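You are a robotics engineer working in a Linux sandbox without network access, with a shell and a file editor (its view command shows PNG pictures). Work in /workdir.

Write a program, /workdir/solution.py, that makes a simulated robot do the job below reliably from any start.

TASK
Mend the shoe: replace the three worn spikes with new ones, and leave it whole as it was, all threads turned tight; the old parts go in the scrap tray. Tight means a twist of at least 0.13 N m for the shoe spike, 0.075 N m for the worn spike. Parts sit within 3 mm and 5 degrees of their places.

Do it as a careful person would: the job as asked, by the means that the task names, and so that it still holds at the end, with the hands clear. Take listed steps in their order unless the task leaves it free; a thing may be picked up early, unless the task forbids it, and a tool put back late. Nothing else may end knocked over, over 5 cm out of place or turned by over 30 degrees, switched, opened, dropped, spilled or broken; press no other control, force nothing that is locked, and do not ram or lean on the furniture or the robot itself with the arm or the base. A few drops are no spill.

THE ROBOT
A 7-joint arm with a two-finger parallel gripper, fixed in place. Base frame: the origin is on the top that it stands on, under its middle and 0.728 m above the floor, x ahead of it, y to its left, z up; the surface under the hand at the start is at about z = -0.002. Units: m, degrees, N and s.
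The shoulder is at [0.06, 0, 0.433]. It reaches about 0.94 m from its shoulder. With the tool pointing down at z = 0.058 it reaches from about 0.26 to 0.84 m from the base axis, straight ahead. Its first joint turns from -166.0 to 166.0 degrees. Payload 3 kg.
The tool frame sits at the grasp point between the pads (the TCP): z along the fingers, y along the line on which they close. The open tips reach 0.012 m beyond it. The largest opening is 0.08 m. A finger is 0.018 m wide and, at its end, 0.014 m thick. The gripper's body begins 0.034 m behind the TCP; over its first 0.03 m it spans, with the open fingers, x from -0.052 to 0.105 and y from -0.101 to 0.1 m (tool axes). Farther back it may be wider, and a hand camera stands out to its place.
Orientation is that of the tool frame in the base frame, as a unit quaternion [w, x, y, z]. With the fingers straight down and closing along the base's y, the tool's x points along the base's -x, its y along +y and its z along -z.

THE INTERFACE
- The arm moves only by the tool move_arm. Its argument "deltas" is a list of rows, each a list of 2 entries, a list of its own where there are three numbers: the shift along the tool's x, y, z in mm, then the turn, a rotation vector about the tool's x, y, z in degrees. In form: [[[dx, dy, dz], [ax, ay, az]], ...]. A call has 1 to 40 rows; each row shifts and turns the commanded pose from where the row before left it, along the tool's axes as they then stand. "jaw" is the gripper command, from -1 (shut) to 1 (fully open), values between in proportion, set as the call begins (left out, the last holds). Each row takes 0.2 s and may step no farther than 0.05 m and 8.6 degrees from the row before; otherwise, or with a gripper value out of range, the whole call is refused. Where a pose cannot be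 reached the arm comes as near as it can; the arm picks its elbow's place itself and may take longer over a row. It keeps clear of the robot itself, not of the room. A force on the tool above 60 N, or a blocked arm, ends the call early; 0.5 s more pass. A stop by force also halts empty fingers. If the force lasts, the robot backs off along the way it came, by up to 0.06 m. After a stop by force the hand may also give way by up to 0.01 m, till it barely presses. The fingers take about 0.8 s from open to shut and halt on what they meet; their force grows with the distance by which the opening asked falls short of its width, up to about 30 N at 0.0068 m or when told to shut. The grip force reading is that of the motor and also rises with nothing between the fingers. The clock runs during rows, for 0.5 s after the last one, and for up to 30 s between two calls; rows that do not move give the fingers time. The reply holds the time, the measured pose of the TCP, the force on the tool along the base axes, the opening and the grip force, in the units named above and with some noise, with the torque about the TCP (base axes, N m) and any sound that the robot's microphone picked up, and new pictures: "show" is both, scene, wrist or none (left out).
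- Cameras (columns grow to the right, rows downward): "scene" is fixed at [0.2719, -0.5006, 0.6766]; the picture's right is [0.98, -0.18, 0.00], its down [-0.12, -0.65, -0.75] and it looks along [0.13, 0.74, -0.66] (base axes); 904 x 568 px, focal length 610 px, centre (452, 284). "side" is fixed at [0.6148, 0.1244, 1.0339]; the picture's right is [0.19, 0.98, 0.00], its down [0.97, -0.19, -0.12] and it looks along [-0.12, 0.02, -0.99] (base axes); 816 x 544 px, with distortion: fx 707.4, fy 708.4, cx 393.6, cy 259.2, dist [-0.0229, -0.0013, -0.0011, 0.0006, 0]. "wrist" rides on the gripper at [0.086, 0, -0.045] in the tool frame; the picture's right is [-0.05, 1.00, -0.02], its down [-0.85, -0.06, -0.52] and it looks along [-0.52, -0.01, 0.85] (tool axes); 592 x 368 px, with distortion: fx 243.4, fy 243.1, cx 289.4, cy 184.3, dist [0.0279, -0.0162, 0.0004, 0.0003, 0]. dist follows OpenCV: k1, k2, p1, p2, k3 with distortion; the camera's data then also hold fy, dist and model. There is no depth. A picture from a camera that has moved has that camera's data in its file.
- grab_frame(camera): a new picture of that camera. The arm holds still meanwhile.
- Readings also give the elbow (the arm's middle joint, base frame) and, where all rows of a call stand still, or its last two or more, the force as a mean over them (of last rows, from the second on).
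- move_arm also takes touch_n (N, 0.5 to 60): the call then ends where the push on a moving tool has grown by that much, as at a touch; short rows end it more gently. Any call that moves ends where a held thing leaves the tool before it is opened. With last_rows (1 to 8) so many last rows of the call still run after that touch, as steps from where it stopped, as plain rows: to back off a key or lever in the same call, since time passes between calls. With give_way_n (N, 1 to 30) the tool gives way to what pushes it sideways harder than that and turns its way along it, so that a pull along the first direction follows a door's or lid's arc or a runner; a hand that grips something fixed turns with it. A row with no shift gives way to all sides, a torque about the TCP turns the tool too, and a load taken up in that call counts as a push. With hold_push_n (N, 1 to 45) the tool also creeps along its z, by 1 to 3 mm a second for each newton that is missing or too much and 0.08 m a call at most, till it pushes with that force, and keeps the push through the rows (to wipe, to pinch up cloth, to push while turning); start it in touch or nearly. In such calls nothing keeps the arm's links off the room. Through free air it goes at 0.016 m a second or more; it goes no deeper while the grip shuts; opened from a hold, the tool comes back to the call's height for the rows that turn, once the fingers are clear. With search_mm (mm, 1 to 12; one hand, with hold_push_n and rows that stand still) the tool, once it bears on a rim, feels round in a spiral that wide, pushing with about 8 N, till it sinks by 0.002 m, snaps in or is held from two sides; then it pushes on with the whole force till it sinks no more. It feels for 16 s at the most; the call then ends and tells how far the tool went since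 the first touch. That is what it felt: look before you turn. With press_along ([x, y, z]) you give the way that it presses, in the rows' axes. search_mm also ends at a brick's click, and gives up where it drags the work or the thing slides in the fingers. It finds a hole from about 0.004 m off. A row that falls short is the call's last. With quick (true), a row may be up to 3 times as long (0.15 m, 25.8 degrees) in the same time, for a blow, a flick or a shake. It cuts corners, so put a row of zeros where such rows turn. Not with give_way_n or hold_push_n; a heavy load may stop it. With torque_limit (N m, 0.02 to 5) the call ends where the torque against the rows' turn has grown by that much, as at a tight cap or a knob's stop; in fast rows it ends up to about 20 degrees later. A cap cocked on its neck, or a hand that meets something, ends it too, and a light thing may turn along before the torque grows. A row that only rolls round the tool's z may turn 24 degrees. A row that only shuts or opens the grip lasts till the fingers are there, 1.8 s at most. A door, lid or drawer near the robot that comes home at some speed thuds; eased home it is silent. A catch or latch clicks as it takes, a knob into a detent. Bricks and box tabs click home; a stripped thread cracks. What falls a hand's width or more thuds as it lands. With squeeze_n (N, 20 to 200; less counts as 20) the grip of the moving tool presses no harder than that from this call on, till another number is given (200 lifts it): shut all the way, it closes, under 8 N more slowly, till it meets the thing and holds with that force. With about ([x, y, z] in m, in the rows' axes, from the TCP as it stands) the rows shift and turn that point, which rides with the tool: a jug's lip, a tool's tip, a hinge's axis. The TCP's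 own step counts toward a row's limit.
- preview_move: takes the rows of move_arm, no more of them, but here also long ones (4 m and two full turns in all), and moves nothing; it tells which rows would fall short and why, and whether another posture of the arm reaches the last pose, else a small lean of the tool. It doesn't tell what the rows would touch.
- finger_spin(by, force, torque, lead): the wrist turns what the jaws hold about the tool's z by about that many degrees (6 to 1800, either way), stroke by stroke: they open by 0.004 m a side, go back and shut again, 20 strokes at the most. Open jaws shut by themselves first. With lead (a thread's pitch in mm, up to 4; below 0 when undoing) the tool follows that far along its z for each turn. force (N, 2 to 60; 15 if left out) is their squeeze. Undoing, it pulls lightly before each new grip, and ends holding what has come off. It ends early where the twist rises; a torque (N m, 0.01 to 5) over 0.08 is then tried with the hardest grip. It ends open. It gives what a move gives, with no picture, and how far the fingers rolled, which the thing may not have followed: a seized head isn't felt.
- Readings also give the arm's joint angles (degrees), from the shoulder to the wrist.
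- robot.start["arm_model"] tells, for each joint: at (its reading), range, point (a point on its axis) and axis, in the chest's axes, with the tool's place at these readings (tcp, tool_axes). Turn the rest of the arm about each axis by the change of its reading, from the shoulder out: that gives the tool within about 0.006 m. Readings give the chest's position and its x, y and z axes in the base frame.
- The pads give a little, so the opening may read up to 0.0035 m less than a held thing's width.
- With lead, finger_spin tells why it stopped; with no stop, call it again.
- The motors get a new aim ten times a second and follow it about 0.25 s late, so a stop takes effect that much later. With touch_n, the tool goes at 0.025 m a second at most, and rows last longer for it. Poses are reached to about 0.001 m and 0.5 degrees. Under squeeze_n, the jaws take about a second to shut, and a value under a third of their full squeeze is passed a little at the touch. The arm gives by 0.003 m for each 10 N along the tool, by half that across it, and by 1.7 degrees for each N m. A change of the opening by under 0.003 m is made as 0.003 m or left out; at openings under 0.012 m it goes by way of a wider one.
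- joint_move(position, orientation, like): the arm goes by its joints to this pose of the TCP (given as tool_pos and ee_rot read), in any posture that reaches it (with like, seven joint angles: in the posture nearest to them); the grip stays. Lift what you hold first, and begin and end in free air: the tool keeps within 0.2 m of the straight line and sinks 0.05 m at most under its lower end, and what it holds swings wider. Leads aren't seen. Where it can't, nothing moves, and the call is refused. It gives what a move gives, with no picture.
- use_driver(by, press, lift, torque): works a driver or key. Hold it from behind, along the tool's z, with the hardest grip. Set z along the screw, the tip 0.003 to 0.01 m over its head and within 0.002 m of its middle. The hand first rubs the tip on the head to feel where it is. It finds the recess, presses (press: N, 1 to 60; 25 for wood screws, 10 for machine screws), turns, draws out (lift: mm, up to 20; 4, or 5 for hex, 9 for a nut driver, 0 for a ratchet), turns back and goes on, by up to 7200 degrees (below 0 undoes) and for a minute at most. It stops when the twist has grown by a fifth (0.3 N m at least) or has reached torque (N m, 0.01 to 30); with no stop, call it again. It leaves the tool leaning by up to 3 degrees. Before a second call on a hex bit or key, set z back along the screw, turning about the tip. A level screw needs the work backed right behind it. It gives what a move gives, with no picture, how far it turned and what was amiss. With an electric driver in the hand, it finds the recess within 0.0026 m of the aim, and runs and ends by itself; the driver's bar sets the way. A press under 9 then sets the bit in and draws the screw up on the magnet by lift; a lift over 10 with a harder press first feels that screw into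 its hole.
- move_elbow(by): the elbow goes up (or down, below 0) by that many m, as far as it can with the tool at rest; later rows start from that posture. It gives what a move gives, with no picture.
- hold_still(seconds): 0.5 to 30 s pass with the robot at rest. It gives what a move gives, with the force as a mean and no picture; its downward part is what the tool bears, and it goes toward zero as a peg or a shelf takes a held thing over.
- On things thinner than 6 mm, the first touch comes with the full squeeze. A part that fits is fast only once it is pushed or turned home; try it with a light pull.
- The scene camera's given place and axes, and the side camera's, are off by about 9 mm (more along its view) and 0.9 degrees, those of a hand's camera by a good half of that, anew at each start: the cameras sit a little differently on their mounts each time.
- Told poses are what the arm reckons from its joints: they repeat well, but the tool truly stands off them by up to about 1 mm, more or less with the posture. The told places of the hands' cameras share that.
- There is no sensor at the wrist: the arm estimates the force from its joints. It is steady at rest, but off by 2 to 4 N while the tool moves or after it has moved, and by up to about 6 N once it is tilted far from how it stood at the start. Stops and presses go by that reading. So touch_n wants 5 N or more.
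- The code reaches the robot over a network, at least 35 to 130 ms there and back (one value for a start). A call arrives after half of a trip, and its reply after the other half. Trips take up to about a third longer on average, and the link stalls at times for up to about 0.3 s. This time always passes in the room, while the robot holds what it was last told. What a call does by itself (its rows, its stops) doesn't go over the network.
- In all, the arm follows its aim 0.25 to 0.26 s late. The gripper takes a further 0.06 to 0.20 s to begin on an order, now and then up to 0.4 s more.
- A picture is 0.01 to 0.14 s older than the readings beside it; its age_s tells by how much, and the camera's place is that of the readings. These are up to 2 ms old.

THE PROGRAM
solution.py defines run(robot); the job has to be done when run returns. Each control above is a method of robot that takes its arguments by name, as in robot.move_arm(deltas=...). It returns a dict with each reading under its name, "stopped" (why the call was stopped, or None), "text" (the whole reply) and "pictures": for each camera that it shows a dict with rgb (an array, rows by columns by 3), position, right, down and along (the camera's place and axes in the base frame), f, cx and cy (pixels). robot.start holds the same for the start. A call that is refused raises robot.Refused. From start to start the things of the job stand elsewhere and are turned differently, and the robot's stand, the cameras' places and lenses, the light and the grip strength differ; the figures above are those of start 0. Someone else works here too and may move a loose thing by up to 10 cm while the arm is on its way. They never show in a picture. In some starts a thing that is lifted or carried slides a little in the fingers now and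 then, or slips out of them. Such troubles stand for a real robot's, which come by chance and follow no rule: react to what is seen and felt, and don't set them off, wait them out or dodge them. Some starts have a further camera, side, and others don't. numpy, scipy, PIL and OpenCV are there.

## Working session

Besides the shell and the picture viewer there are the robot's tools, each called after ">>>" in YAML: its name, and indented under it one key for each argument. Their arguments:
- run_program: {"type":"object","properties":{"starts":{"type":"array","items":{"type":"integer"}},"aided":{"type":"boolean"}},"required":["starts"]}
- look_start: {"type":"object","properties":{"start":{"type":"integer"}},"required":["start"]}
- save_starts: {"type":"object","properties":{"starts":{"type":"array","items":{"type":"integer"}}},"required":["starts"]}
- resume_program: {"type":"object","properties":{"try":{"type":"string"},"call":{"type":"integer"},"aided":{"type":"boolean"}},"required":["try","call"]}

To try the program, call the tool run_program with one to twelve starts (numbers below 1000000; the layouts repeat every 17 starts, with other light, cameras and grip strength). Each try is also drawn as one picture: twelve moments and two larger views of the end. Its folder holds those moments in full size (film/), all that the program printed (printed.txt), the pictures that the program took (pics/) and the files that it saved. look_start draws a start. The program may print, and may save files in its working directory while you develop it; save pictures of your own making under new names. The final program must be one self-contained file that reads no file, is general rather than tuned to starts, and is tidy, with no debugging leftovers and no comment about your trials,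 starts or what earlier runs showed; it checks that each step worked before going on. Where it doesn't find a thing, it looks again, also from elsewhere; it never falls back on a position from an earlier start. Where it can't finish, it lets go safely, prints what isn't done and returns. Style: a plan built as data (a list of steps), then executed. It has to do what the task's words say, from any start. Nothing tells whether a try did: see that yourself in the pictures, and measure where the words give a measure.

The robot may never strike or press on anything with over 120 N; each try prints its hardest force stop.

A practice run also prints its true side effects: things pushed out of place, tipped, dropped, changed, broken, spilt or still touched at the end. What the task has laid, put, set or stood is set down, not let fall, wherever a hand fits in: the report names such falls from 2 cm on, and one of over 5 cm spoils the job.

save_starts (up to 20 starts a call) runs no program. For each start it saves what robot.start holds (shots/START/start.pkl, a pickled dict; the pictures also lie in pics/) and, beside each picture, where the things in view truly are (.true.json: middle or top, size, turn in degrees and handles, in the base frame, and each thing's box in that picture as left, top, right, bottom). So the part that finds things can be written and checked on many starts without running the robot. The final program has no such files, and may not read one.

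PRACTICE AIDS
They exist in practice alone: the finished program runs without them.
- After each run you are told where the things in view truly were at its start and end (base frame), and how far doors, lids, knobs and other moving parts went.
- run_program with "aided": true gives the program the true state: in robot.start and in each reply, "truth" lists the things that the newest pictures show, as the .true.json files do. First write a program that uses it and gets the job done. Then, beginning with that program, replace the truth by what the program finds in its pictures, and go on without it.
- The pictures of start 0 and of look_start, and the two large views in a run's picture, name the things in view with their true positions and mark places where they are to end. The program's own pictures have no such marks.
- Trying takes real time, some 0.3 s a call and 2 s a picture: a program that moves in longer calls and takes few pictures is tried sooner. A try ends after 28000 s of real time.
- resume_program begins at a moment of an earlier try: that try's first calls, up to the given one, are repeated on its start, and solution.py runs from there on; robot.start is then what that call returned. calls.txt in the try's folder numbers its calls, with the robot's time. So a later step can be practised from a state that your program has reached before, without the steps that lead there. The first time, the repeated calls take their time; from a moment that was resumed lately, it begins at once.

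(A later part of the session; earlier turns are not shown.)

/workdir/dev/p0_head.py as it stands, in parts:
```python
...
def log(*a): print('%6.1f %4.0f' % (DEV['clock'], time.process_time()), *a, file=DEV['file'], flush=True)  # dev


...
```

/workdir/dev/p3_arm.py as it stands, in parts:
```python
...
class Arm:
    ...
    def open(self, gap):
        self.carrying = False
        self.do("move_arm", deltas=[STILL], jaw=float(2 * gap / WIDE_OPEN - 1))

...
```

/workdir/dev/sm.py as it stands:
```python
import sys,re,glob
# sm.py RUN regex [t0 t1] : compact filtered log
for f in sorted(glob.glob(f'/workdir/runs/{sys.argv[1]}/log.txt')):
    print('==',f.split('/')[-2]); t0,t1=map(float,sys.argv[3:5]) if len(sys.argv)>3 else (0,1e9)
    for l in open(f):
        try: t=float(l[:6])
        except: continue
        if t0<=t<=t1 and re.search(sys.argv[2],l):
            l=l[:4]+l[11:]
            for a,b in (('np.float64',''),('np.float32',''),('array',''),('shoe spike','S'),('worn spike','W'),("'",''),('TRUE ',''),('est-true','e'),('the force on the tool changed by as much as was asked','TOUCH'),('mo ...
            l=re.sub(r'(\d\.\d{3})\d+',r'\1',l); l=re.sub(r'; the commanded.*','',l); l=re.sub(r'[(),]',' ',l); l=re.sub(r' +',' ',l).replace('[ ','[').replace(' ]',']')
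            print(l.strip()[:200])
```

>>> run_program:
  starts: [4009,2039,4000,4002,4003,4006,4007,4010,4011,4013,4014,4015]
  aided: true

```text
start 4009: the program ran to its end; ended at 1110 s after 582 calls; force stops 0; side effects: none; picture: runs/031_start4009/film.png
truly, at the start (base frame, m): shoe spike middle [0.243, 0.699, 0.004], turned -81.0 degrees; shoe spike middle [0.24, 0.388, 0.132], turned -134.0 degrees; shoe spike middle [0.278, 0.35, 0.132], turned -134.0 degrees; shoe spike middle [0.274, 0.42, 0.132], turned -134.0 degrees; shoe spike middle [0.171, 0.309, 0.004], turned -179.0 degrees; shoe spike middle [0.289, 0.272, 0.004], turned 39.0 degrees; shoe spike middle [0.391, 0.472, 0.132], turned -134.0 degrees; worn spike middle [0.228, 0.338, 0.132], turned -134.0 degrees; worn spike middle [0.358, 0.503, 0.132], turned -134.0 degrees; worn spike middle [0.31, 0.386, 0.132], turned -134.0 degrees; spike scrap top [0.5, 0.627, 0.001], turned -134.0 degrees; spike block middle [0.114, 0.22, 0.003], turned -80.0 degrees
truly, at the end (base frame, m): shoe spike middle [0.31, 0.386, 0.133], turned 35.0 degrees; shoe spike middle [0.24, 0.388, 0.133], turned -131.0 degrees; shoe spike middle [0.278, 0.35, 0.133], turned -131.0 degrees; shoe spike middle [0.274, 0.42, 0.133], turned -131.0 degrees; shoe spike middle [0.228, 0.338, 0.133], turned 162.0 degrees; shoe spike middle [0.358, 0.503, 0.133], turned 135.0 degrees; shoe spike middle [0.391, 0.472, 0.133], turned -132.0 degrees; worn spike middle [0.514, 0.605, 0.007], turned -169.0 degrees; worn spike middle [0.501, 0.629, 0.007], turned 62.0 degrees; worn spike middle [0.477, 0.644, 0.007], turned -174.0 degrees; spike scrap top [0.502, 0.629, 0.001], turned -134.0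 degrees; spike block middle [0.114, 0.22, 0.003], turned -80.0 degrees; scrap tray middle [0.502, 0.629, 0.007], turned -134.0 degrees
The shoe is mended.
clock 1110 cpu 165 real 1253 pics 94

start 2039: the program ran to its end; ended at 968 s after 521 calls; force stops 0; side effects: none; picture: runs/031_start2039/film.png
truly, at the start (base frame, m): shoe spike middle [0.351, -0.155, 0.005], turned -120.0 degrees; shoe spike middle [0.42, 0.104, 0.145], turned -140.0 degrees; shoe spike middle [0.457, 0.06, 0.145], turned -140.0 degrees; shoe spike middle [0.388, -0.045, 0.005], turned 162.0 degrees; shoe spike middle [0.495, 0.095, 0.145], turned -140.0 degrees; shoe spike middle [0.265, -0.081, 0.005], turned 125.0 degrees; shoe spike middle [0.592, 0.179, 0.145], turned -140.0 degrees; worn spike middle [0.402, 0.051, 0.145], turned -140.0 degrees; worn spike middle [0.461, 0.136, 0.145], turned -140.0 degrees; worn spike middle [0.56, 0.217, 0.145], turned -140.0 degrees; spike scrap top [0.755, 0.319, 0.001], turned -97.0 degrees
truly, at the end (base frame, m): shoe spike middle [0.56, 0.217, 0.145], turned 71.0 degrees; shoe spike middle [0.42, 0.104, 0.145], turned -137.0 degrees; shoe spike middle [0.457, 0.06, 0.145], turned -138.0 degrees; shoe spike middle [0.461, 0.136, 0.145], turned -71.0 degrees; shoe spike middle [0.495, 0.095, 0.145], turned -139.0 degrees; shoe spike middle [0.402, 0.051, 0.145], turned 163.0 degrees; shoe spike middle [0.592, 0.179, 0.145], turned -137.0 degrees; worn spike middle [0.728, 0.321, 0.009], turned 94.0 degrees; worn spike middle [0.758, 0.291, 0.009], turned -175.0 degrees; worn spike middle [0.759, 0.321, 0.009], turned 123.0 degrees; spike scrap top [0.757, 0.32, 0.001], turned -97.0 degrees; scrap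 tray middle [0.757, 0.32, 0.009], turned -97.0 degrees
The shoe is mended.
clock 968 cpu 148 real 1146 pics 84

start 4000: the program ran to its end; ended at 941 s after 481 calls; force stops 0; side effects: none; picture: runs/031_start4000/film.png
truly, at the start (base frame, m): shoe spike middle [0.288, 0.354, 0.152], turned -97.0 degrees; shoe spike middle [0.264, 0.408, 0.152], turned -97.0 degrees; shoe spike middle [0.325, 0.401, 0.152], turned -97.0 degrees; shoe spike middle [0.413, 0.431, 0.003], turned -111.0 degrees; shoe spike middle [0.101, 0.506, 0.003], turned -155.0 degrees; shoe spike middle [0.429, 0.274, 0.003], turned 143.0 degrees; shoe spike middle [0.344, 0.592, 0.152], turned -97.0 degrees; worn spike middle [0.291, 0.598, 0.152], turned -97.0 degrees; worn spike middle [0.273, 0.463, 0.152], turned -97.0 degrees; worn spike middle [0.33, 0.456, 0.152], turned -97.0 degrees; spike scrap top [0.162, 0.654, -0.001], turned 134.0 degrees; spike block middle [0.209, 0.232, 0.003], turned 22.0 degrees
truly, at the end (base frame, m): shoe spike middle [0.288, 0.354, 0.152], turned -96.0 degrees; shoe spike middle [0.264, 0.408, 0.152], turned -95.0 degrees; shoe spike middle [0.325, 0.401, 0.152], turned -96.0 degrees; shoe spike middle [0.291, 0.598, 0.152], turned -64.0 degrees; shoe spike middle [0.273, 0.463, 0.152], turned -39.0 degrees; shoe spike middle [0.33, 0.456, 0.152], turned -67.0 degrees; shoe spike middle [0.344, 0.592, 0.152], turned -95.0 degrees; worn spike middle [0.189, 0.64, 0.007], turned 33.0 degrees; worn spike middle [0.146, 0.681, 0.007], turned -161.0 degrees; worn spike middle [0.161, 0.655, 0.007], turned -143.0 degrees; spike scrap top [0.162, 0.656, -0.001], turned 134.0 degrees; spike block middle [0.209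, 0.232, 0.003], turned 22.0 degrees; scrap tray middle [0.162, 0.656, 0.007], turned 134.0 degrees
The shoe is mended.
clock 941 cpu 156 real 1156 pics 80

start 4002: the program ran to its end; ended at 1245 s after 740 calls; force stops 0; side effects: none; picture: runs/031_start4002/film.png
truly, at the start (base frame, m): shoe spike middle [0.246, 0.323, 0.143], turned -95.0 degrees; shoe spike middle [0.472, 0.207, 0.005], turned 99.0 degrees; shoe spike middle [0.278, 0.367, 0.143], turned -95.0 degrees; shoe spike middle [0.116, 0.418, 0.005], turned -137.0 degrees; shoe spike middle [0.507, 0.406, 0.005], turned -71.0 degrees; shoe spike middle [0.24, 0.548, 0.143], turned -95.0 degrees; shoe spike middle [0.289, 0.544, 0.143], turned -95.0 degrees; worn spike middle [0.28, 0.418, 0.143], turned -95.0 degrees; worn spike middle [0.228, 0.423, 0.143], turned -95.0 degrees; worn spike middle [0.221, 0.372, 0.143], turned -95.0 degrees; spike scrap top [0.261, 0.722, 0.002], turned -61.0 degrees
truly, at the end (base frame, m): shoe spike middle [0.246, 0.323, 0.143], turned -94.0 degrees; shoe spike middle [0.221, 0.372, 0.143], turned 145.0 degrees; shoe spike middle [0.278, 0.367, 0.144], turned -91.0 degrees; shoe spike middle [0.228, 0.423, 0.143], turned -26.0 degrees; shoe spike middle [0.28, 0.418, 0.143], turned -20.0 degrees; shoe spike middle [0.24, 0.548, 0.143], turned -92.0 degrees; shoe spike middle [0.289, 0.544, 0.143], turned -92.0 degrees; worn spike middle [0.262, 0.726, 0.009], turned -67.0 degrees; worn spike middle [0.247, 0.75, 0.009], turned -36.0 degrees; worn spike middle [0.277, 0.701, 0.009], turned -22.0 degrees; spike scrap top [0.262, 0.725, 0.002], turned -61.0 degrees; scrap tray middle [0.262, 0.725, 0.009], turned -61.0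 degrees
The shoe is mended.
clock 1245 cpu 186 real 1335 pics 131

start 4003: the program ran to its end; ended at 983 s after 532 calls; force stops 0; side effects: none; picture: runs/031_start4003/film.png
truly, at the start (base frame, m): shoe spike middle [0.362, 0.359, 0.133], turned -90.0 degrees; shoe spike middle [0.335, 0.404, 0.133], turned -90.0 degrees; shoe spike middle [0.389, 0.403, 0.133], turned -90.0 degrees; shoe spike middle [0.337, 0.452, 0.133], turned -90.0 degrees; shoe spike middle [0.281, 0.503, 0.003], turned -108.0 degrees; shoe spike middle [0.251, 0.168, 0.003], turned 69.0 degrees; shoe spike middle [0.441, 0.14, 0.003], turned 180.0 degrees; worn spike middle [0.387, 0.451, 0.133], turned -90.0 degrees; worn spike middle [0.34, 0.571, 0.133], turned -90.0 degrees; worn spike middle [0.386, 0.57, 0.133], turned -90.0 degrees; spike scrap top [0.281, 0.74, -0.001], turned -83.0 degrees; spike block middle [0.377, 0.248, 0.002], turned 56.0 degrees
truly, at the end (base frame, m): shoe spike middle [0.362, 0.359, 0.133], turned -88.0 degrees; shoe spike middle [0.335, 0.404, 0.133], turned -88.0 degrees; shoe spike middle [0.389, 0.403, 0.133], turned -88.0 degrees; shoe spike middle [0.337, 0.452, 0.133], turned -89.0 degrees; shoe spike middle [0.387, 0.451, 0.133], turned 91.0 degrees; shoe spike middle [0.34, 0.571, 0.133], turned 119.0 degrees; shoe spike middle [0.386, 0.57, 0.133], turned -28.0 degrees; worn spike middle [0.254, 0.743, 0.006], turned -79.0 degrees; worn spike middle [0.282, 0.743, 0.006], turned -165.0 degrees; worn spike middle [0.282, 0.715, 0.006], turned -160.0 degrees; spike scrap top [0.282, 0.743, -0.001], turned -83.0 degrees; spike block middle [0.377, 0.248, 0.002], turned 56.0 degrees
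The shoe is mended.
clock 983 cpu 141 real 1145 pics 85

start 4006: the program ran to its end; ended at 1033 s after 573 calls; force stops 0; side effects: none; picture: runs/031_start4006/film.png
truly, at the start (base frame, m): shoe spike middle [0.467, 0.404, 0.152], turned 2.0 degrees; shoe spike middle [0.417, 0.37, 0.152], turned 2.0 degrees; shoe spike middle [0.729, 0.318, -0.001], turned 7.0 degrees; shoe spike middle [0.361, 0.37, 0.152], turned 2.0 degrees; shoe spike middle [0.672, 0.42, -0.001], turned -58.0 degrees; shoe spike middle [0.684, 0.514, -0.001], turned -59.0 degrees; shoe spike middle [0.219, 0.421, 0.152], turned 2.0 degrees; worn spike middle [0.358, 0.429, 0.152], turned 2.0 degrees; worn spike middle [0.414, 0.433, 0.152], turned 2.0 degrees; worn spike middle [0.221, 0.367, 0.152], turned 2.0 degrees; spike scrap top [0.036, 0.465, -0.004], turned 14.0 degrees; spike block middle [0.582, 0.368, -0.001], turned 124.0 degrees
truly, at the end (base frame, m): shoe spike middle [0.467, 0.404, 0.152], turned 3.0 degrees; shoe spike middle [0.417, 0.37, 0.152], turned 3.0 degrees; shoe spike middle [0.358, 0.429, 0.152], turned -149.0 degrees; shoe spike middle [0.361, 0.37, 0.152], turned 5.0 degrees; shoe spike middle [0.414, 0.433, 0.152], turned 140.0 degrees; shoe spike middle [0.221, 0.367, 0.152], turned 53.0 degrees; shoe spike middle [0.219, 0.421, 0.152], turned 4.0 degrees; worn spike middle [0.005, 0.465, 0.004], turned 18.0 degrees; worn spike middle [0.036, 0.465, 0.004], turned -2.0 degrees; worn spike middle [0.068, 0.466, 0.004], turned 17.0 degrees; spike scrap top [0.036, 0.465, -0.004], turned 14.0 degrees; spike block middle [0.582, 0.368, -0.001], turned 124.0 degrees
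The shoe is mended.
clock 1033 cpu 169 real 1173 pics 101

start 4007: the program ran to its end; ended at 1902 s after 607 calls; force stops 0; side effects: none; picture: runs/031_start4007/film.png
truly, at the start (base frame, m): shoe spike middle [0.739, 0.375, 0.004], turned 114.0 degrees; shoe spike middle [0.455, 0.289, 0.141], turned -2.0 degrees; shoe spike middle [0.516, 0.173, 0.004], turned 105.0 degrees; shoe spike middle [0.405, 0.293, 0.141], turned -2.0 degrees; shoe spike middle [0.406, 0.346, 0.141], turned -2.0 degrees; shoe spike middle [0.279, 0.3, 0.141], turned -2.0 degrees; shoe spike middle [0.74, 0.216, 0.004], turned -129.0 degrees; worn spike middle [0.503, 0.316, 0.141], turned -2.0 degrees; worn spike middle [0.457, 0.346, 0.141], turned -2.0 degrees; worn spike middle [0.281, 0.348, 0.141], turned -2.0 degrees; spike scrap top [0.35, 0.149, 0.001], turned -71.0 degrees; scrap tray middle [0.35, 0.149, 0.008], turned -71.0 degrees
truly, at the end (base frame, m): shoe spike middle [0.281, 0.348, 0.141], turned -122.0 degrees; shoe spike middle [0.455, 0.289, 0.141], turned -2.0 degrees; shoe spike middle [0.457, 0.346, 0.141], turned 150.0 degrees; shoe spike middle [0.405, 0.293, 0.141], turned -1.0 degrees; shoe spike middle [0.406, 0.346, 0.141], turned -2.0 degrees; shoe spike middle [0.279, 0.3, 0.141], turned -2.0 degrees; shoe spike middle [0.503, 0.316, 0.141], turned 26.0 degrees; worn spike middle [0.366, 0.124, 0.008], turned 80.0 degrees; worn spike middle [0.35, 0.149, 0.008], turned 7.0 degrees; worn spike middle [0.351, 0.178, 0.008], turned 57.0 degrees; spike scrap top [0.35, 0.149, 0.001], turned -71.0 degrees; scrap tray middle [0.35, 0.149, 0.008], turned -71.0 degrees; spike block middle [0.663, 0.259, 0.004],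 turned 90.0 degrees
^^^^^^^^^^^^^^^^^^^^^^^^^^^^^^^
AssertionError: dev cut-off

clock 1902 cpu 125 real 1705 pics 72

start 4010: the program ran to its end; ended at 969 s after 458 calls; force stops 0; side effects: none; picture: runs/031_start4010/film.png
truly, at the start (base frame, m): shoe spike middle [0.466, 0.228, 0.13], turned -5.0 degrees; shoe spike middle [0.614, 0.29, 0.004], turned 137.0 degrees; shoe spike middle [0.397, 0.103, 0.004], turned -128.0 degrees; shoe spike middle [0.376, 0.212, 0.13], turned -5.0 degrees; shoe spike middle [0.646, 0.147, 0.004], turned -140.0 degrees; shoe spike middle [0.261, 0.225, 0.13], turned -5.0 degrees; shoe spike middle [0.265, 0.269, 0.13], turned -5.0 degrees; worn spike middle [0.38, 0.26, 0.13], turned -5.0 degrees; worn spike middle [0.421, 0.206, 0.13], turned -5.0 degrees; worn spike middle [0.426, 0.258, 0.13], turned -5.0 degrees; spike scrap top [0.279, 0.106, 0.001], turned -104.0 degrees; spike block middle [0.613, 0.337, 0.02], turned 157.0 degrees; scrap tray middle [0.279, 0.106, 0.008], turned -104.0 degrees
truly, at the end (base frame, m): shoe spike middle [0.466, 0.228, 0.13], turned -4.0 degrees; shoe spike middle [0.426, 0.258, 0.13], turned -149.0 degrees; shoe spike middle [0.421, 0.206, 0.13], turned -77.0 degrees; shoe spike middle [0.376, 0.212, 0.13], turned -2.0 degrees; shoe spike middle [0.38, 0.26, 0.13], turned -34.0 degrees; shoe spike middle [0.261, 0.225, 0.13], turned -3.0 degrees; shoe spike middle [0.265, 0.269, 0.13], turned -3.0 degrees; worn spike middle [0.293, 0.129, 0.008], turned 35.0 degrees; worn spike middle [0.279, 0.105, 0.008], turned 26.0 degrees; worn spike middle [0.279, 0.078, 0.008], turned 54.0 degrees; spike scrap top [0.279, 0.106, 0.001], turned -104.0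 degrees; spike block middle [0.613, 0.337, 0.02], turned 157.0 degrees; scrap tray middle [0.279, 0.106, 0.008], turned -104.0 degrees
The shoe is mended.
clock 969 cpu 130 real 1122 pics 71

start 4011: the program ran to its end; ended at 1223 s after 705 calls; force stops 0; side effects: none; picture: runs/031_start4011/film.png
truly, at the start (base frame, m): shoe spike middle [0.351, -0.155, 0.005], turned -120.0 degrees; shoe spike middle [0.42, 0.104, 0.145], turned -140.0 degrees; shoe spike middle [0.457, 0.06, 0.145], turned -140.0 degrees; shoe spike middle [0.388, -0.045, 0.005], turned 162.0 degrees; shoe spike middle [0.495, 0.095, 0.145], turned -140.0 degrees; shoe spike middle [0.265, -0.081, 0.005], turned 125.0 degrees; shoe spike middle [0.592, 0.179, 0.145], turned -140.0 degrees; worn spike middle [0.402, 0.051, 0.145], turned -140.0 degrees; worn spike middle [0.461, 0.136, 0.145], turned -140.0 degrees; worn spike middle [0.56, 0.217, 0.145], turned -140.0 degrees; spike scrap top [0.755, 0.319, 0.001], turned -97.0 degrees
truly, at the end (base frame, m): shoe spike middle [0.461, 0.136, 0.145], turned 51.0 degrees; shoe spike middle [0.42, 0.104, 0.145], turned -138.0 degrees; shoe spike middle [0.457, 0.06, 0.145], turned -137.0 degrees; shoe spike middle [0.402, 0.051, 0.145], turned -167.0 degrees; shoe spike middle [0.495, 0.095, 0.145], turned -138.0 degrees; shoe spike middle [0.56, 0.217, 0.145], turned -121.0 degrees; shoe spike middle [0.592, 0.179, 0.145], turned -138.0 degrees; worn spike middle [0.757, 0.291, 0.009], turned -165.0 degrees; worn spike middle [0.727, 0.321, 0.009], turned 103.0 degrees; worn spike middle [0.757, 0.32, 0.009], turned 122.0 degrees; spike scrap top [0.757, 0.32, 0.001], turned -97.0 degrees; scrap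 tray middle [0.757, 0.32, 0.009], turned -97.0 degrees
The shoe is mended.
clock 1223 cpu 195 real 1398 pics 119

start 4013: the program ran to its end; ended at 951 s after 451 calls; force stops 0; side effects: none; picture: runs/031_start4013/film.png
truly, at the start (base frame, m): shoe spike middle [0.331, -0.208, -0.001], turned -14.0 degrees; shoe spike middle [0.616, -0.195, 0.152], turned -50.0 degrees; shoe spike middle [0.553, -0.309, -0.001], turned -73.0 degrees; shoe spike middle [0.581, -0.151, 0.152], turned -50.0 degrees; shoe spike middle [0.843, -0.069, -0.001], turned 154.0 degrees; shoe spike middle [0.493, -0.043, 0.152], turned -50.0 degrees; shoe spike middle [0.534, -0.008, 0.152], turned -50.0 degrees; worn spike middle [0.673, -0.215, 0.152], turned -50.0 degrees; worn spike middle [0.626, -0.113, 0.152], turned -50.0 degrees; worn spike middle [0.664, -0.155, 0.152], turned -50.0 degrees; spike scrap top [0.404, 0.135, -0.004], turned -34.0 degrees; lid middle [0.53, 0.465, 0.202], turned -47.0 degrees; air freshener can middle [0.53, 0.465, 0.1], turned -47.0 degrees; scrap tray middle [0.404, 0.135, 0.004], turned -34.0 degrees
truly, at the end (base frame, m): shoe spike middle [0.664, -0.155, 0.152], turned 38.0 degrees; shoe spike middle [0.616, -0.195, 0.152], turned -47.0 degrees; shoe spike middle [0.673, -0.215, 0.152], turned -56.0 degrees; shoe spike middle [0.581, -0.151, 0.152], turned -47.0 degrees; shoe spike middle [0.626, -0.113, 0.152], turned 178.0 degrees; shoe spike middle [0.493, -0.043, 0.152], turned -48.0 degrees; shoe spike middle [0.534, -0.008, 0.152], turned -47.0 degrees; worn spike middle [0.42, 0.163, 0.004], turned 49.0 degrees; worn spike middle [0.403, 0.135, 0.004], turned 20.0 degrees; worn spike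 middle [0.431, 0.119, 0.004], turned -55.0 degrees; spike scrap top [0.404, 0.135, -0.004], turned -34.0 degrees; scrap tray middle [0.404, 0.135, 0.004], turned -34.0 degrees
The shoe is mended.
clock 951 cpu 127 real 1041 pics 75

start 4014: the program ran to its end; ended at 1015 s after 531 calls; force stops 0; side effects: none; picture: runs/031_start4014/film.png
truly, at the start (base frame, m): shoe spike middle [0.353, -0.521, 0.131], turned -84.0 degrees; shoe spike middle [0.552, -0.647, 0.003], turned -140.0 degrees; shoe spike middle [0.374, -0.475, 0.131], turned -84.0 degrees; shoe spike middle [0.319, -0.434, 0.131], turned -84.0 degrees; shoe spike middle [0.084, -0.332, 0.003], turned 27.0 degrees; shoe spike middle [0.308, -0.318, 0.131], turned -84.0 degrees; shoe spike middle [0.274, -0.565, 0.003], turned 101.0 degrees; worn spike middle [0.322, -0.481, 0.131], turned -84.0 degrees; worn spike middle [0.367, -0.429, 0.131], turned -84.0 degrees; worn spike middle [0.352, -0.313, 0.131], turned -84.0 degrees; spike scrap top [0.407, -0.219, 0.0], turned -105.0 degrees; lid middle [0.557, 0.076, 0.177], turned -59.0 degrees; scrap tray middle [0.407, -0.219, 0.007], turned -105.0 degrees; air freshener can middle [0.557, 0.076, 0.089], turned -59.0 degrees
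truly, at the end (base frame, m): 
The shoe is mended.
clock 1015 cpu 161 real 1193 pics 87

start 4015: the program ran to its end; ended at 1328 s after 739 calls; force stops 0; side effects: none; picture: runs/031_start4015/film.png
truly, at the start (base frame, m): shoe spike middle [0.559, 0.289, 0.138], turned 6.0 degrees; shoe spike middle [0.443, 0.083, 0.003], turned -72.0 degrees; shoe spike middle [0.511, 0.312, 0.138], turned 6.0 degrees; shoe spike middle [0.705, 0.421, 0.003], turned -147.0 degrees; shoe spike middle [0.461, 0.305, 0.138], turned 6.0 degrees; shoe spike middle [0.511, 0.491, 0.003], turned 95.0 degrees; shoe spike middle [0.338, 0.289, 0.138], turned 6.0 degrees; worn spike middle [0.517, 0.257, 0.138], turned 6.0 degrees; worn spike middle [0.467, 0.253, 0.138], turned 6.0 degrees; worn spike middle [0.343, 0.242, 0.138], turned 6.0 degrees; spike scrap top [0.172, 0.314, 0.0], turned -30.0 degrees; stored wine bottle middle [0.384, 0.463, 0.157], turned -74.0 degrees; scrap tray middle [0.172, 0.314, 0.007], turned -30.0 degrees; lid middle [-0.101, 0.569, 0.187], turned -43.0 degrees
truly, at the end (base frame, m): shoe spike middle [0.559, 0.289, 0.138], turned 9.0 degrees; shoe spike middle [0.467, 0.253, 0.138], turned -1.0 degrees; shoe spike middle [0.511, 0.312, 0.138], turned 7.0 degrees; shoe spike middle [0.343, 0.242, 0.138], turned -53.0 degrees; shoe spike middle [0.461, 0.305, 0.138], turned 8.0 degrees; shoe spike middle [0.517, 0.257, 0.138], turned 29.0 degrees; shoe spike middle [0.338, 0.289, 0.138], turned 9.0 degrees; worn spike middle [0.158, 0.289, 0.007], turned -144.0 degrees; worn spike middle [0.172, 0.314, 0.007], turned -174.0 degrees; worn spike middle [0.186, 0.34, 0.007], turned -139.0 degrees; spike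 scrap top [0.172, 0.314, 0.0], turned -30.0 degrees; stored wine bottle middle [0.384, 0.463, 0.157], turned -74.0 degrees; spike block middle [0.687, 0.275, 0.003], turned 143.0 degrees
The shoe is mended.
clock 1328 cpu 199 real 1453 pics 123
```

```bash
cd /workdir/dev; python sm.py '031_*' 'TROUBLE'; python sm.py '031_start4007' 'STEP|no way|no crossing|refused|preview' | head -70
```

```text
== 031_start2039
== 031_start4000
== 031_start4002
49 TROUBLE look the work over the Ws cant be told from the sound ones
861 TROUBLE start new spike 3 in its thread the spike slipped out of the fingers
== 031_start4003
== 031_start4006
784 TROUBLE start new spike 3 in its thread the new spike is not where it was expected
== 031_start4007
1076 TROUBLE make sure that sound spike 1 is tight the spike does not come tight
1240 TROUBLE make sure that sound spike 1 is tight the spike does not come tight
1403 TROUBLE make sure that sound spike 1 is tight the spike does not come tight
1567 TROUBLE make sure that sound spike 1 is tight the spike does not come tight
1733 TROUBLE make sure that sound spike 1 is tight the spike does not come tight
1897 TROUBLE make sure that sound spike 1 is tight the spike does not come tight
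== 031_start4009
== 031_start4010
== 031_start4011
804 TROUBLE start new spike 3 in its thread the new spike is not where it was expected
968 TROUBLE start new spike 3 in its thread the new spike has shifted in the fingers
974 TROUBLE start new spike 3 in its thread the new spike has shifted in the fingers
980 TROUBLE start new spike 3 in its thread the new spike has shifted in the fingers
== 031_start4013
== 031_start4014
== 031_start4015
324 TROUBLE start new spike 1 in its thread the spike slipped out of the fingers
659 TROUBLE start new spike 2 in its thread the spike slipped out of the fingers
== 031_start4007
0 STEP look the work over
110 STEP find the scrap tray
158 STEP unscrew W 1
233 STEP lay W 1 in the scrap tray
266 STEP start new spike 1 in its thread
342 STEP turn new spike 1 tight
423 STEP unscrew W 2
484 STEP lay W 2 in the scrap tray
518 STEP start new spike 2 in its thread
594 STEP turn new spike 2 tight
660 STEP unscrew W 3
729 STEP lay W 3 in the scrap tray
764 STEP start new spike 3 in its thread
845 STEP turn new spike 3 tight
913 STEP make sure that sound spike 1 is tight
1076 STEP make sure that sound spike 1 is tight
1240 STEP make sure that sound spike 1 is tight
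1403 STEP make sure that sound spike 1 is tight
1567 STEP make sure that sound spike 1 is tight
1733 STEP make sure that sound spike 1 is tight
1897 STEP make sure that sound spike 1 is tight
```

```bash
cd /workdir/dev; awk '{t=substr($0,1,6)+0} t>=905 && t<=985' ../runs/031_start4007/log.txt | cut -c1-420; echo; python sm.py '031_start4002' 'on_sole|TROUBLE' 0 200;  python sm.py '031_start4011' 'see|TROUBLE|TRUE|STEP' 930 1030
```

```text
 910.8  123    ! finger_spin {'lead': 3.0, 'by': 120.0, 'force': 30, 'torque': 0.22} [0.503, 0.3162, 0.1529] [93.  0. -0.] 0.0347 [0.2, -0.8, -2.1] 0.11 [12, 30, 21, 127, -24, 27, -76] fingers rolled: 2.0 stopped: the twist at the wrist rose to the torque asked for
 910.8  123 TRUE stroke shoe spike [0.503, 0.316, 0.141] est-true [ 0.2  0.4 -0.1] tilt 0 yaw 26.0 0.023
 912.2  123    . move_arm {'deltas': 4} [0.5025, 0.3163, 0.1825] [93.  0. -0.] 0.0347 [0.7, -0.3, -1.4] 0.14 [10, 26, 24, 128, -21, 30, -78]
 913.1  123    . move_arm {'deltas': 1} [0.5027, 0.3164, 0.1829] [93.  0. -0.] 0.0347 [0.9, -0.4, -1.0] 0.13 [10, 26, 24, 128, -21, 30, -78]
 913.1  123    . picture 71
 913.1  123 see 0.988 off [-1.4  0.5 -0.1] in line [-0.6  0.4 -0.8] axis [ 0.0312 -0.0073 -0.9995]
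 913.1  123 TRUE match shoe spike [0.503, 0.316, 0.141] est-true [-1.6  0.  -0. ] tilt 0 yaw 26.0 0.023
 913.1  123 STEP make sure that sound spike 1 is tight
 915.4  123    . move_arm {'deltas': 1, 'jaw': -0.19} [0.5027, 0.3164, 0.1829] [93.  0. -0.] 0.0315 [0.9, -0.5, -1.0] 0.14 [10, 26, 24, 128, -21, 30, -78]
 915.4  123 go_over 10 22 [25. 25. 25. 25. 25. 25. 25. 25. 25. 25. 25. 25. 25. 25. 25. 25. 25. 25. 25. 25. 25. 25. 25. 25. 25. 25. 25. 25. 25. 25. 25. 25.]
 916.5  123    . move_arm {'deltas': 2} [0.5026, 0.3164, 0.2078] [93. -0.  0.] 0.0315 [0.2, -0.1, -0.9] 0.09 [9, 23, 26, 128, -18, 33, -81]
 918.3  124    . joint_move {'position': [0.4, 0.29, 0.21], 'orientation': [-0.0, 0.97, -0.26, 0.0], 'like': [40.42, 9.26, 0.0, 146.59, 0.01, 24.15, -110.0]} [0.4046, 0.2941, 0.2081] [110.  -0.   0.] 0.0315 [0.7, 0.9, -0.7] 0.05 [41, 9, -1, 146, 1, 24, -111]
 919.2  124    . move_arm {'deltas': 1} [0.405, 0.2933, 0.1835] [110.   0.   0.] 0.0315 [-0.5, 0.0, -0.2] 0.22 [41, 13, -1, 146, 0, 20, -110]
 921.2  124    . move_arm {'deltas': 2, 'touch_n': 12} [0.4048, 0.2932, 0.1537] [110.  -0.   0.] 0.0315 [0.9, 0.9, -1.1] 0.16 [40, 18, 0, 145, 0, 16, -110]
 933.9  124    ! finger_spin {'lead': 3.0, 'by': 120.0, 'force': 30, 'torque': 0.22} [0.4051, 0.2929, 0.1535] [89. -0.  0.] 0.0347 [-1.1, -0.3, -1.6] 0.18 [44, 19, -3, 145, 3, 16, -92] fingers rolled: 18.0 stopped: the twist at the wrist rose to the torque asked for
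 933.9  124 TRUE stroke shoe spike [0.405, 0.293, 0.141] est-true [-0.2  0.6  0.8] tilt 0 yaw -2.0 0.023
 935.1  124    . move_arm {'deltas': 3, 'touch_n': 12} [0.4045, 0.294, 0.1536] [110.   0.   0.] 0.0347 [-3.3, 0.9, -0.5] 0.03 [39, 19, 1, 145, -2, 16, -109]
 948.3  124    ! finger_spin {'lead': 3.0, 'by': 120.0, 'force': 30, 'torque': 0.22} [0.4041, 0.294, 0.1534] [90.  0. -0.] 0.0347 [-0.4, 1.0, -1.9] 0.19 [42, 18, -2, 146, 2, 16, -91] fingers rolled: 17.0 stopped: the twist at the wrist rose to the torque asked for
 948.3  124 TRUE stroke shoe spike [0.405, 0.293, 0.141] est-true [-0.2  0.6  0.8] tilt 0 yaw -2.0 0.023
 949.5  124    . move_arm {'deltas': 3, 'touch_n': 12} [0.4049, 0.2935, 0.1532] [110.  -0.   0.] 0.0347 [-1.4, -0.8, 0.3] 0.21 [37, 19, 3, 145, -3, 17, -108]
 962.8  124    ! finger_spin {'lead': 3.0, 'by': 120.0, 'force': 30, 'torque': 0.22} [0.4049, 0.2931, 0.1537] [89. -0. -0.] 0.0347 [0.9, -1.4, -0.8] 0.21 [40, 18, 0, 145, 0, 16, -90] fingers rolled: 17.0 stopped: the twist at the wrist rose to the torque asked for
 962.8  124 TRUE stroke shoe spike [0.405, 0.293, 0.141] est-true [-0.2  0.6  0.8] tilt 0 yaw -2.0 0.023
 964.0  124    . move_arm {'deltas': 3, 'touch_n': 12} [0.4047, 0.2934, 0.1537] [110.  -0.  -0.] 0.0347 [-0.3, -1.8, -0.5] 0.05 [35, 19, 4, 145, -5, 16, -107]
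 976.9  124    ! finger_spin {'lead': 3.0, 'by': 120.0, 'force': 30, 'torque': 0.22} [0.4046, 0.2935, 0.1535] [90. -0. -0.] 0.0347 [-0.1, 1.6, -1.3] -0.05 [39, 18, 2, 145, -1, 16, -89] fingers rolled: 18.0 stopped: the twist at the wrist rose to the torque asked for
 976.9  124 TRUE stroke shoe spike [0.405, 0.293, 0.141] est-true [-0.2  0.6  0.8] tilt 0 yaw -2.0 0.023
 978.1  124    . move_arm {'deltas': 3, 'touch_n': 12} [0.4049, 0.2932, 0.1535] [110.  -0.   0.] 0.0347 [-1.1, 0.0, 0.1] 0.16 [34, 19, 6, 145, -6, 16, -106]

== 031_start4002
49 on_sole [10 0.19 0.01]
49 TROUBLE look the work over the Ws cant be told from the sound ones
100 on_sole [8 0.21 0.012 8 0.2 0.012 9 0.2 0.013 9 0.2 0.012 7 0.08 0.010 9 0.08 0.012 9 0.08 0.012]
144 on_sole [19 0.21 0.012 18 0.21 0.012 15 0.2 0.012 15 0.2 0.013 19 0.08 0.012 19 0.08 0.012 16 0.08 0.012]
== 031_start4011
938 spare S [0.35 0.457 0.005] e [-0.7 -0.9 -2.3] tilt 0 yaw 173.0 0.024
938 centred S [0.35 0.457 0.005] e [-0.5 -0.7 -0.6] tilt 0 yaw 173.0 0.024
952 see 0.985 off [-0.7 -0.3 -1.6] in line [-1.1 -0.3 -1.3] axis [0.034 0.007 -0.999]
952 match S [0.35 0.457 0.005] e [0.1 0.5 0.7] tilt 0 yaw 173.0 0.024
959 see 0.974 off [-0.3 -0.1 0.7] in line [0.2 -0.1 0.4] axis [0.012 0.007 -0.999]
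959 match S [0.35 0.457 0.034] e [-0.3 -0.3 0.4] tilt 1 yaw 173.0 0.024
959 held S [0.35 0.457 0.034] e [0.1 -0.3 0.2] tilt 1 yaw 173.0 0.024
968 see 0.964 off [-3.4 -0.8 1.7] in line [-0.1 -0.6 -0.2] axis [0.174 -0.019 -0.984]
968 match S [0.402 0.05 0.235] e [-4. -0.3 1.7] tilt 1 yaw -166.0 0.024
968 held S [0.402 0.05 0.235] e [-0.7 -0.2 -0.2] tilt 1 yaw -166.0 0.024
968 TROUBLE start new spike 3 in its thread the new spike has shifted in the fingers
968 STEP start new spike 3 in its thread
970 see 0.964 off [-3.5 -0.5 1.9] in line [-0. -0.4 -0.1] axis [0.170 -0.02 -0.985]
970 match S [0.402 0.05 0.235] e [-4.2 -0.3 1.8] tilt 1 yaw -166.0 0.024
970 held S [0.402 0.05 0.235] e [-0.7 -0.2 -0.2] tilt 1 yaw -166.0 0.024
974 see 0.964 off [-3.5 -0.3 2.1] in line [0.1 -0.2 0.1] axis [0.178 -0.014 -0.983]
974 match S [0.401 0.051 0.236] e [-3.8 -0.3 2.1] tilt 0 yaw -167.0 0.024
974 held S [0.401 0.051 0.236] e [-0.4 -0.1 0.2] tilt 0 yaw -167.0 0.024
974 TROUBLE start new spike 3 in its thread the new spike has shifted in the fingers
974 STEP start new spike 3 in its thread
975 see 0.963 off [-3.3 -0.3 1.6] in line [-0.1 -0.2 -0.2] axis [0.171 -0.028 -0.984]
975 match S [0.401 0.051 0.236] e [-3.6 -0.3 2.] tilt 0 yaw -167.0 0.024
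975 held S [0.401 0.051 0.236] e [-0.4 -0.1 0.2] tilt 0 yaw -167.0 0.024
980 see 0.964 off [-3.6 -0.5 2.1] in line [0. -0.4 0.] axis [0.175 -0.023 -0.984]
980 match S [0.402 0.05 0.236] e [-4.3 -0.4 2.3] tilt 1 yaw -167.0 0.024
980 held S [0.402 0.05 0.236] e [-0.9 -0.3 0.3] tilt 1 yaw -167.0 0.024
980 TROUBLE start new spike 3 in its thread the new spike has shifted in the fingers
980 STEP start new spike 3 in its thread
981 see 0.963 off [-3.8 -0.3 1.6] in line [-0.2 -0.2 -0.4] axis [0.174 -0.021 -0.984]
981 match S [0.402 0.05 0.236] e [-4.5 -0.4 2.3] tilt 1 yaw -167.0 0.024
981 held S [0.402 0.05 0.236] e [-1. -0.3 0.3] tilt 1 yaw -167.0 0.024
995 set down S [0.587 0.394 0.005] e [1.2 0.8 1.1] tilt 0 yaw 138.0 0.024
1018 spare S [0.587 0.394 0.005] e [-0.2 -1.2 -2.5] tilt 0 yaw 138.0 0.024
1018 centred S [0.587 0.394 0.005] e [0.1 -0.9 -0.5] tilt 0 yaw 138.0 0.024
```

```bash
cd /workdir/dev; cat > t48.py <<'EOF'
import glob,re,sys
for g in sys.argv[1:]:
  for f in sorted(glob.glob(f'../runs/{g}/log.txt')):
    out=[];cur=None;yaw=None
    for l in open(f):
        if 'STEP' in l:
            cur=[] if 'tight' in l else None
            if cur is not None: out.append(cur)
        elif cur is not None and 'finger_spin' in l:
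            r=re.search(r'fingers rolled: ([-\d.]+)',l); cur.append(f"{float(r.group(1)):.0f}"+('T' if 'torque asked' in l else '' if 'stopped' not in l else '?'))
        elif cur and 'TRUE stroke' in l and 'yaws' in sys.argv:
            cur[-1]+='@'+re.search(r'yaw ([-\d]+)',l).group(1)
    print(f.split('/')[-2][2:].replace('_start',' '),' | '.join(' '.join(x for x in c if not x.startswith('12') or 'T' in x) for c in out)[:260])
EOF
python t48.py '028_*' '030_*' '031_*'; python t48.py 031_start4007 yaws; grep -c . ../runs/031_start4007/calls.txt
```

```text
8 2000 12T | 11T | 17T 1T | 1T | 1T | 1T | 1T
8 2007 83T 2T | 12T | 83T 2T | 1T | 1T | 1T | 1T
8 2014 22T 2T | 32T 2T | 22T 2T | 22T 2T | 2T | 2T | 2T
8 2019 32T 2T | 2T | 83T 1T | 1T | 1T | 1T | 1T
8 2039 12T | 11T
8 2041 2T | 83T 2T | 83T 11T | 2T | 2T | 2T | 9T
8 2048 32T 2T | 32T 2T | 32T 3T | 1T | 1T | 1T | 1T
8 2049 82T 2T | 83T 1T | 82T 2T | 8T | 1T | 2T | 8T
8 2059 42T 2T | 41T 2T | 32T 2T | 2T | 0T | 1T | 0T
8 37 83T 2T | 82T 1T | 89T 2T | 1T | 1T | 2T | 1T
8 42 88T 2T | 32T 2T | 31T 2T | 1T | 1T | 1T | 2T
8 48 11T | 11T | 70T 2T | 1T | 1T | 2T | 1T
0 2039 22T 2T | 12T | 32T 2T | 2T | 0? | 0? | 0? | 0? | 0? | 0? | 0? | 0? | 1T | 1T | 1T
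0 3006 18T 2T | 18T 2T | 12T | 8T | 1T | 8T | 8T
0 3007 70T 2T | 70T 8T | 70T 2T | 1T | 1T | 0T | 1T
0 3015 89T 2T | 83T 2T | 82T 2T | 1T | 1T | 22T 2T | 2T
0 3016 83T 2T | 83T 2T | 83T 2T | 1T | 1T | 1T | 1T
0 4001 89T 2T | 89T 2T | 88T 2T | 1T | 1T | 2T | 8T
0 4004 83T 2T | 82T 2T | 83T 2T | 2T | 16T 12T | 16T 13T | 2T
0 4005 70T 2T | 70T 2T | 70T 2T | 1T | 1T | 1T | 1T
0 4008 82T 2T | 83T 2T | 89T 2T | 1T | 1T | 1T | 8T
0 4009 90 90 63T 2T
1 2039 88T 2T | 64T 2T | 11T | 1T | 1T | 1T | 1T
1 4000 82T 2T | 2T | 48T 2T | 2T | 0T | 1T | 2T
1 4002 82T 2T | 83T 2T | 82T 2T | 2T | 2T | 1T | 1T
1 4003 22T 2T | 22T 2T | 21T 2T | 0T | 1T | 1T | 1T
1 4006 11T | 12T | 28T 2T | 2T | 8T | 8T | 15T 2T
1 4007 82T 17T 13T | 88T 2T | 83T 2T | 18T 17T 17T 18T 17T 17T 17T 17T 18T 17T 18T | 17T 17T 17T 17T 18T 17T 17T 17T 17T 17T 17T | 17T 17T 17T 18T 17T 17T 17T 17T 17T 18T 17T | 17T 17T 17T 17T 18T 17T 18T 17T 18T 17T 17T | 17T 17T 17T 17T 18T 17T 17T 18T 17T 17T 17T 
1 4009 22T 2T | 12T | 18T 2T | 2T | 1T | 1T | 2T
1 4010 89T 2T | 70T 2T | 63T 2T | 2T | 2T | 9T | 2T
1 4011 11T | 11T | 64T 0T | 0T | 1T | 1T | 1T
1 4013 83T 2T | 83T 2T | 83T 2T | 1T | 1T | 2T | 0T
1 4014 47T 2T | 42T 2T | 32T 2T | 2T | 2T | 2T | 1T
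1 4015 83T 2T | 83T 2T | 83T 2T | 1T | 2T | 2T | 1T
1 4007 82T@150 17T@150 13T@150 | 88T@-120 2T@-122 | 83T@26 2T@26 | 18T@-2 17T@-2 17T@-2 18T@-2 17T@-1 17T@-1 17T@-1 17T@-2 18T@-1 17T@-2 18T@-2 | 17T@-2 17T@-2 17T@-2 17T@-1 18T@-1 17T@-2 17T@-2 17T@-2 17T@-1 17T@-2 17T@-1 | 17T@-2 17T@-2 17T@-1 18T@-2 17T@-1 17T@-1 
607
```

```bash
cd /workdir/dev; python sm.py 031_start4006 'STEP|finger_spin|TRUE stroke' 300 420 | cut -c1-250; cat > t49.py <<'EOF'
import glob,re,sys
for g in sys.argv[1:]:
  for f in sorted(glob.glob(f'../runs/{g}/log.txt')):
    out=[];cur=None;y0=None
    for l in open(f):
        if 'TRUE felt' in l: y0=re.search(r'yaw ([-\d]+)',l).group(1)
        if 'STEP' in l:
            cur=[] if 'tight' in l else None
            if cur is not None: out.append(cur)
        elif cur is not None and 'finger_spin' in l:
            r=re.search(r'fingers rolled: ([-\d.]+)',l); cur.append(f"{float(r.group(1)):.0f}"+('T' if 'torque asked' in l else '' if 'stopped' not in l else '?'))
        elif cur and 'TRUE stroke' in l:
            cur[-1]+='@'+re.search(r'yaw ([-\d]+)',l).group(1)
    print(f.split('/')[-2][2:].replace('_start',' '),y0,':',' | '.join(' '.join(c[-3:]) for c in out)[:260])
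EOF
python t49.py '030_*' '031_*'
```

```text
== 031_start4006
337 STEP turn new spike 1 tight
353 ! finger_spin {lead: 3.0 by: 120.0 force: 30 torque: 0.22} [0.414 0.432 0.164] [-10. 0. 0.] 0.038 [0.0 0.8 -1.3] -0.2 [57 28 -6 124 7 28 5] fingers rolled: 120.0
353 stroke S [0.414 0.433 0.153] e [0.7 -0.1 -1.6] tilt 0 yaw -83.0 0.026
365 ! finger_spin {lead: 3.0 by: 120.0 force: 30 torque: 0.22} [0.414 0.433 0.164] [-10. -0. -0.] 0.038 [-1.3 2.2 -1.1] -0.15 [49 28 2 124 -2 28 12] fingers rolled: 120.0
365 stroke S [0.414 0.433 0.152] e [0.7 -0.1 -0.6] tilt 0 yaw 157.0 0.026
382 ! finger_spin {lead: 3.0 by: 120.0 force: 30 torque: 0.22} [0.414 0.433 0.163] [87. 0. 0.] 0.038 [-0.3 1.2 0.1] -0.05 [27 30 22 124 -22 30 -71] fingers rolled: 11.0 stopped: the twist at the wrist
382 stroke S [0.414 0.433 0.152] e [0.7 -0.1 -0.6] tilt 0 yaw 140.0 0.026
384 STEP unscrew W 2
401 ! finger_spin {lead: -3.0 by: -120.0 force: 30} [0.221 0.366 0.164] [110. 0. -0.] 0.038 [-0.8 0.1 -0.2] -0.05 [22 16 37 153 -35 17 -85] fingers rolled: -120.0
401 stroke W [0.221 0.367 0.153] e [0.6 -0.5 -1.2] tilt 0 yaw 123.0 0.026
416 ! finger_spin {lead: -3.0 by: -120.0 force: 30} [0.222 0.366 0.166] [110. -0. 0.] 0.038 [-0.4 1.8 0.1] -0.08 [20 16 39 153 -35 17 -85] fingers rolled: -120.0
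416 stroke W [0.221 0.367 0.154] e [0.6 -0.5 -2.2] tilt 0 yaw -116.0 0.026
0 2039 -140 : 120@147 22T@124 2T@123 | 120@15 120@-105 12T@-126 | 120@-60 32T@-94 2T@-95 | 2T@-138 | 0?@-95 | 0?@-95 | 0?@-95 | 0?@-95 | 0?@-95 | 0?@-95 | 0?@-95 | 0?@-95 | 1T@-139 | 1T@-137 | 1T@-139
0 3006 -134 : 120@47 18T@33 2T@35 | 120@136 18T@121 2T@124 | 120@158 120@37 12T@26 | 8T@-133 | 1T@-130 | 8T@-131 | 8T@-132
0 3007 -5 : 120@8 70T@-61 2T@-59 | 120@32 70T@-32 8T@-32 | 120@-88 70T@-154 2T@-151 | 1T@-2 | 1T@-1 | 0T@-3 | 1T@-2
0 3015 -131 : 120@-149 89T@126 2T@126 | 120@126 83T@46 2T@47 | 120@7 82T@-78 2T@-77 | 1T@-129 | 1T@-130 | 22T@-130 2T@-130 | 2T@-130
0 3016 -95 : 120 83T 2T | 120 83T 2T | 120@165 83T@53 2T@53 | 1T@-92 | 1T@-91 | 1T@-92 | 1T@-92
0 4001 -131 : 120@-146 89T@131 2T@134 | 120@129 89T@50 2T@50 | 120@-53 88T@-135 2T@-134 | 1T@-127 | 1T@-128 | 2T@-127 | 8T@-128
0 4004 -131 : 120@-151 83T@120 2T@120 | 120@-55 82T@-143 2T@-143 | 120@-98 83T@172 2T@172 | 2T@-129 | 16T@-128 12T@-130 | 16T@-128 13T@-130 | 2T@-129
0 4005 -95 : 120@107 70T@39 2T@38 | 120@128 70T@59 2T@60 | 120@133 70T@63 2T@65 | 1T@-93 | 1T@-92 | 1T@-93 | 1T@-93
0 4008 6 : 120@-117 82T@135 2T@133 | 120@107 83T@0 2T@2 | 120@-129 89T@125 2T@125 | 1T@8 | 1T@10 | 1T@7 | 8T@9
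0 4009 -134 : 90@18 63T@-56 2T@-56
1 2039 -140 : 120@149 88T@71 2T@71 | 120@-127 64T@163 2T@163 | 120@69 120@-51 11T@-71 | 1T@-139 | 1T@-138 | 1T@-137 | 1T@-137
1 4000 -97 : 120@50 82T@-69 2T@-67 | 120@91 120@-29 2T@-39 | 120@-17 48T@-63 2T@-64 | 2T@-95 | 0T@-96 | 1T@-95 | 2T@-96
1 4002 -95 : 120@95 82T@-20 2T@-20 | 120@88 83T@-26 2T@-26 | 120@-99 82T@147 2T@145 | 2T@-94 | 2T@-91 | 1T@-92 | 1T@-92
1 4003 -90 : 120@152 22T@120 2T@119 | 120@6 22T@-26 2T@-28 | 120@122 21T@93 2T@91 | 0T@-89 | 1T@-88 | 1T@-88 | 1T@-88
1 4006 2 : 120@-83 120@157 11T@140 | 120@-168 120@71 12T@53 | 120@-130 28T@-150 2T@-149 | 2T@4 | 8T@5 | 8T@3 | 15T@5 2T@3
1 4007 -2 : 82T@150 17T@150 13T@150 | 120@-27 88T@-120 2T@-122 | 120@123 83T@26 2T@26 | 18T@-1 17T@-2 18T@-2 | 17T@-1 17T@-2 17T@-1 | 17T@-2 18T@-1 17T@-2 | 18T@-1 17T@-2 17T@-2 | 17T@-1 17T@-1 17T@-1 | 17T@-2 17T@-2 17T@-1 | 
1 4009 -134 : 120@153 22T@135 2T@135 | 120@167 120@47 12T@35 | 120@176 18T@162 2T@162 | 2T@-131 | 1T@-132 | 1T@-131 | 2T@-131
1 4010 -5 : 120@-13 89T@-77 2T@-77 | 120@33 70T@-33 2T@-34 | 120@-81 63T@-151 2T@-149 | 2T@-3 | 2T@-3 | 9T@-2 | 2T@-4
1 4011 -140 : 120@22 120@-98 11T@-121 | 120@-168 120@72 11T@51 | 120@-107 64T@-169 0T@-167 | 0T@-138 | 1T@-138 | 1T@-137 | 1T@-138
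1 4013 -50 : 120@-67 83T@179 2T@178 | 120@59 83T@-54 2T@-56 | 120@154 83T@39 2T@38 | 1T@-48 | 1T@-47 | 2T@-47 | 0T@-47
1 4014 None : 120 47T 2T | 120 42T 2T | 120 32T 2T | 2T | 2T | 2T | 1T
1 4015 6 : 120@94 83T@-1 2T@-1 | 120@43 83T@-54 2T@-53 | 120@124 83T@28 2T@29 | 1T@9 | 2T@8 | 2T@7 | 1T@9
```

```bash
cd /workdir; ls runs | head -30; for d in runs/00[1-6]*; do echo $d $(wc -l < $d/printed.txt) $(ls $d | tr '\n' ' '); done; ls dev/old | head -50
```

```text
002_start0
003_start0
004_start0
005_start0
006_start0
007_start1
007_start2
007_start5
008_start10
008_start11
008_start13
008_start14
008_start15
008_start16
008_start3
008_start4
008_start6
008_start7
008_start8
008_start9
009_start0
010_start0
012_start0
013_start0
013_start13
013_start2
013_start4
013_start5
013_start7
014_start10
runs/002_start0 25 calls.txt film film.png pics printed.txt snap_01_above.pkl snap_02_near.pkl snap_03_around.pkl snap_04_grip.pkl snap_05_spin1.pkl snap_06_spin2.pkl snap_07_lift.pkl snap_08_lift2.pkl snap_09_sc.pkl solution.py
runs/003_start0 41 calls.txt film film.png pics printed.txt snap_01_view.pkl snap_02_view.pkl snap_03_view.pkl snap_04_view.pkl snap_05_view.pkl snap_06_low.pkl snap_07_end.pkl solution.py
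runs/004_start0 59 calls.txt film film.png pics printed.txt snap_01_u.pkl snap_02_u.pkl snap_03_u.pkl snap_04_u.pkl snap_05_u.pkl snap_06_u.pkl snap_07_u.pkl snap_08_u.pkl snap_09_u.pkl snap_10_u.pkl snap_11_u.pkl snap_12_u.pkl snap_13_u.pkl snap_14_u.pkl snap_15_u.pkl snap_16_u.pkl snap_17_u.pkl solution.py
runs/005_start0 44 calls.txt film film.png pics printed.txt snap_01_u.pkl snap_02_u.pkl snap_03_u.pkl snap_04_u.pkl snap_05_u.pkl snap_06_u.pkl snap_07_u.pkl snap_08_u.pkl snap_09_u.pkl snap_10_u.pkl snap_11_u.pkl snap_12_u.pkl snap_13_u.pkl snap_14_u.pkl snap_15_u.pkl snap_16_u.pkl snap_17_u.pkl snap_18_u.pkl snap_19_u.pkl snap_20_u.pkl snap_21_u.pkl snap_22_u.pkl snap_23_u.pkl snap_24_u.pkl snap_25_u.pkl snap_26_u.pkl snap_27_u.pkl snap_28_u.pkl snap_29_u.pkl snap_30_u.pkl snap_31_u.pkl snap_32_u.pkl snap_33_u.pkl snap_34_hand.pkl snap_35_hand.pkl snap_36_hand.pkl solution.py
runs/006_start0 66 calls.txt film film.png printed.txt solution.py
p0_head.py
p1_vis.py
p3_arm_v1.py
p3_arm_v2.py
p4_job_v2.py
t1.py
t10.py
t2.py
t3.py
t4.py
t5.py
t6.py
t7.py
t8.py
t9.py
tr.py
```

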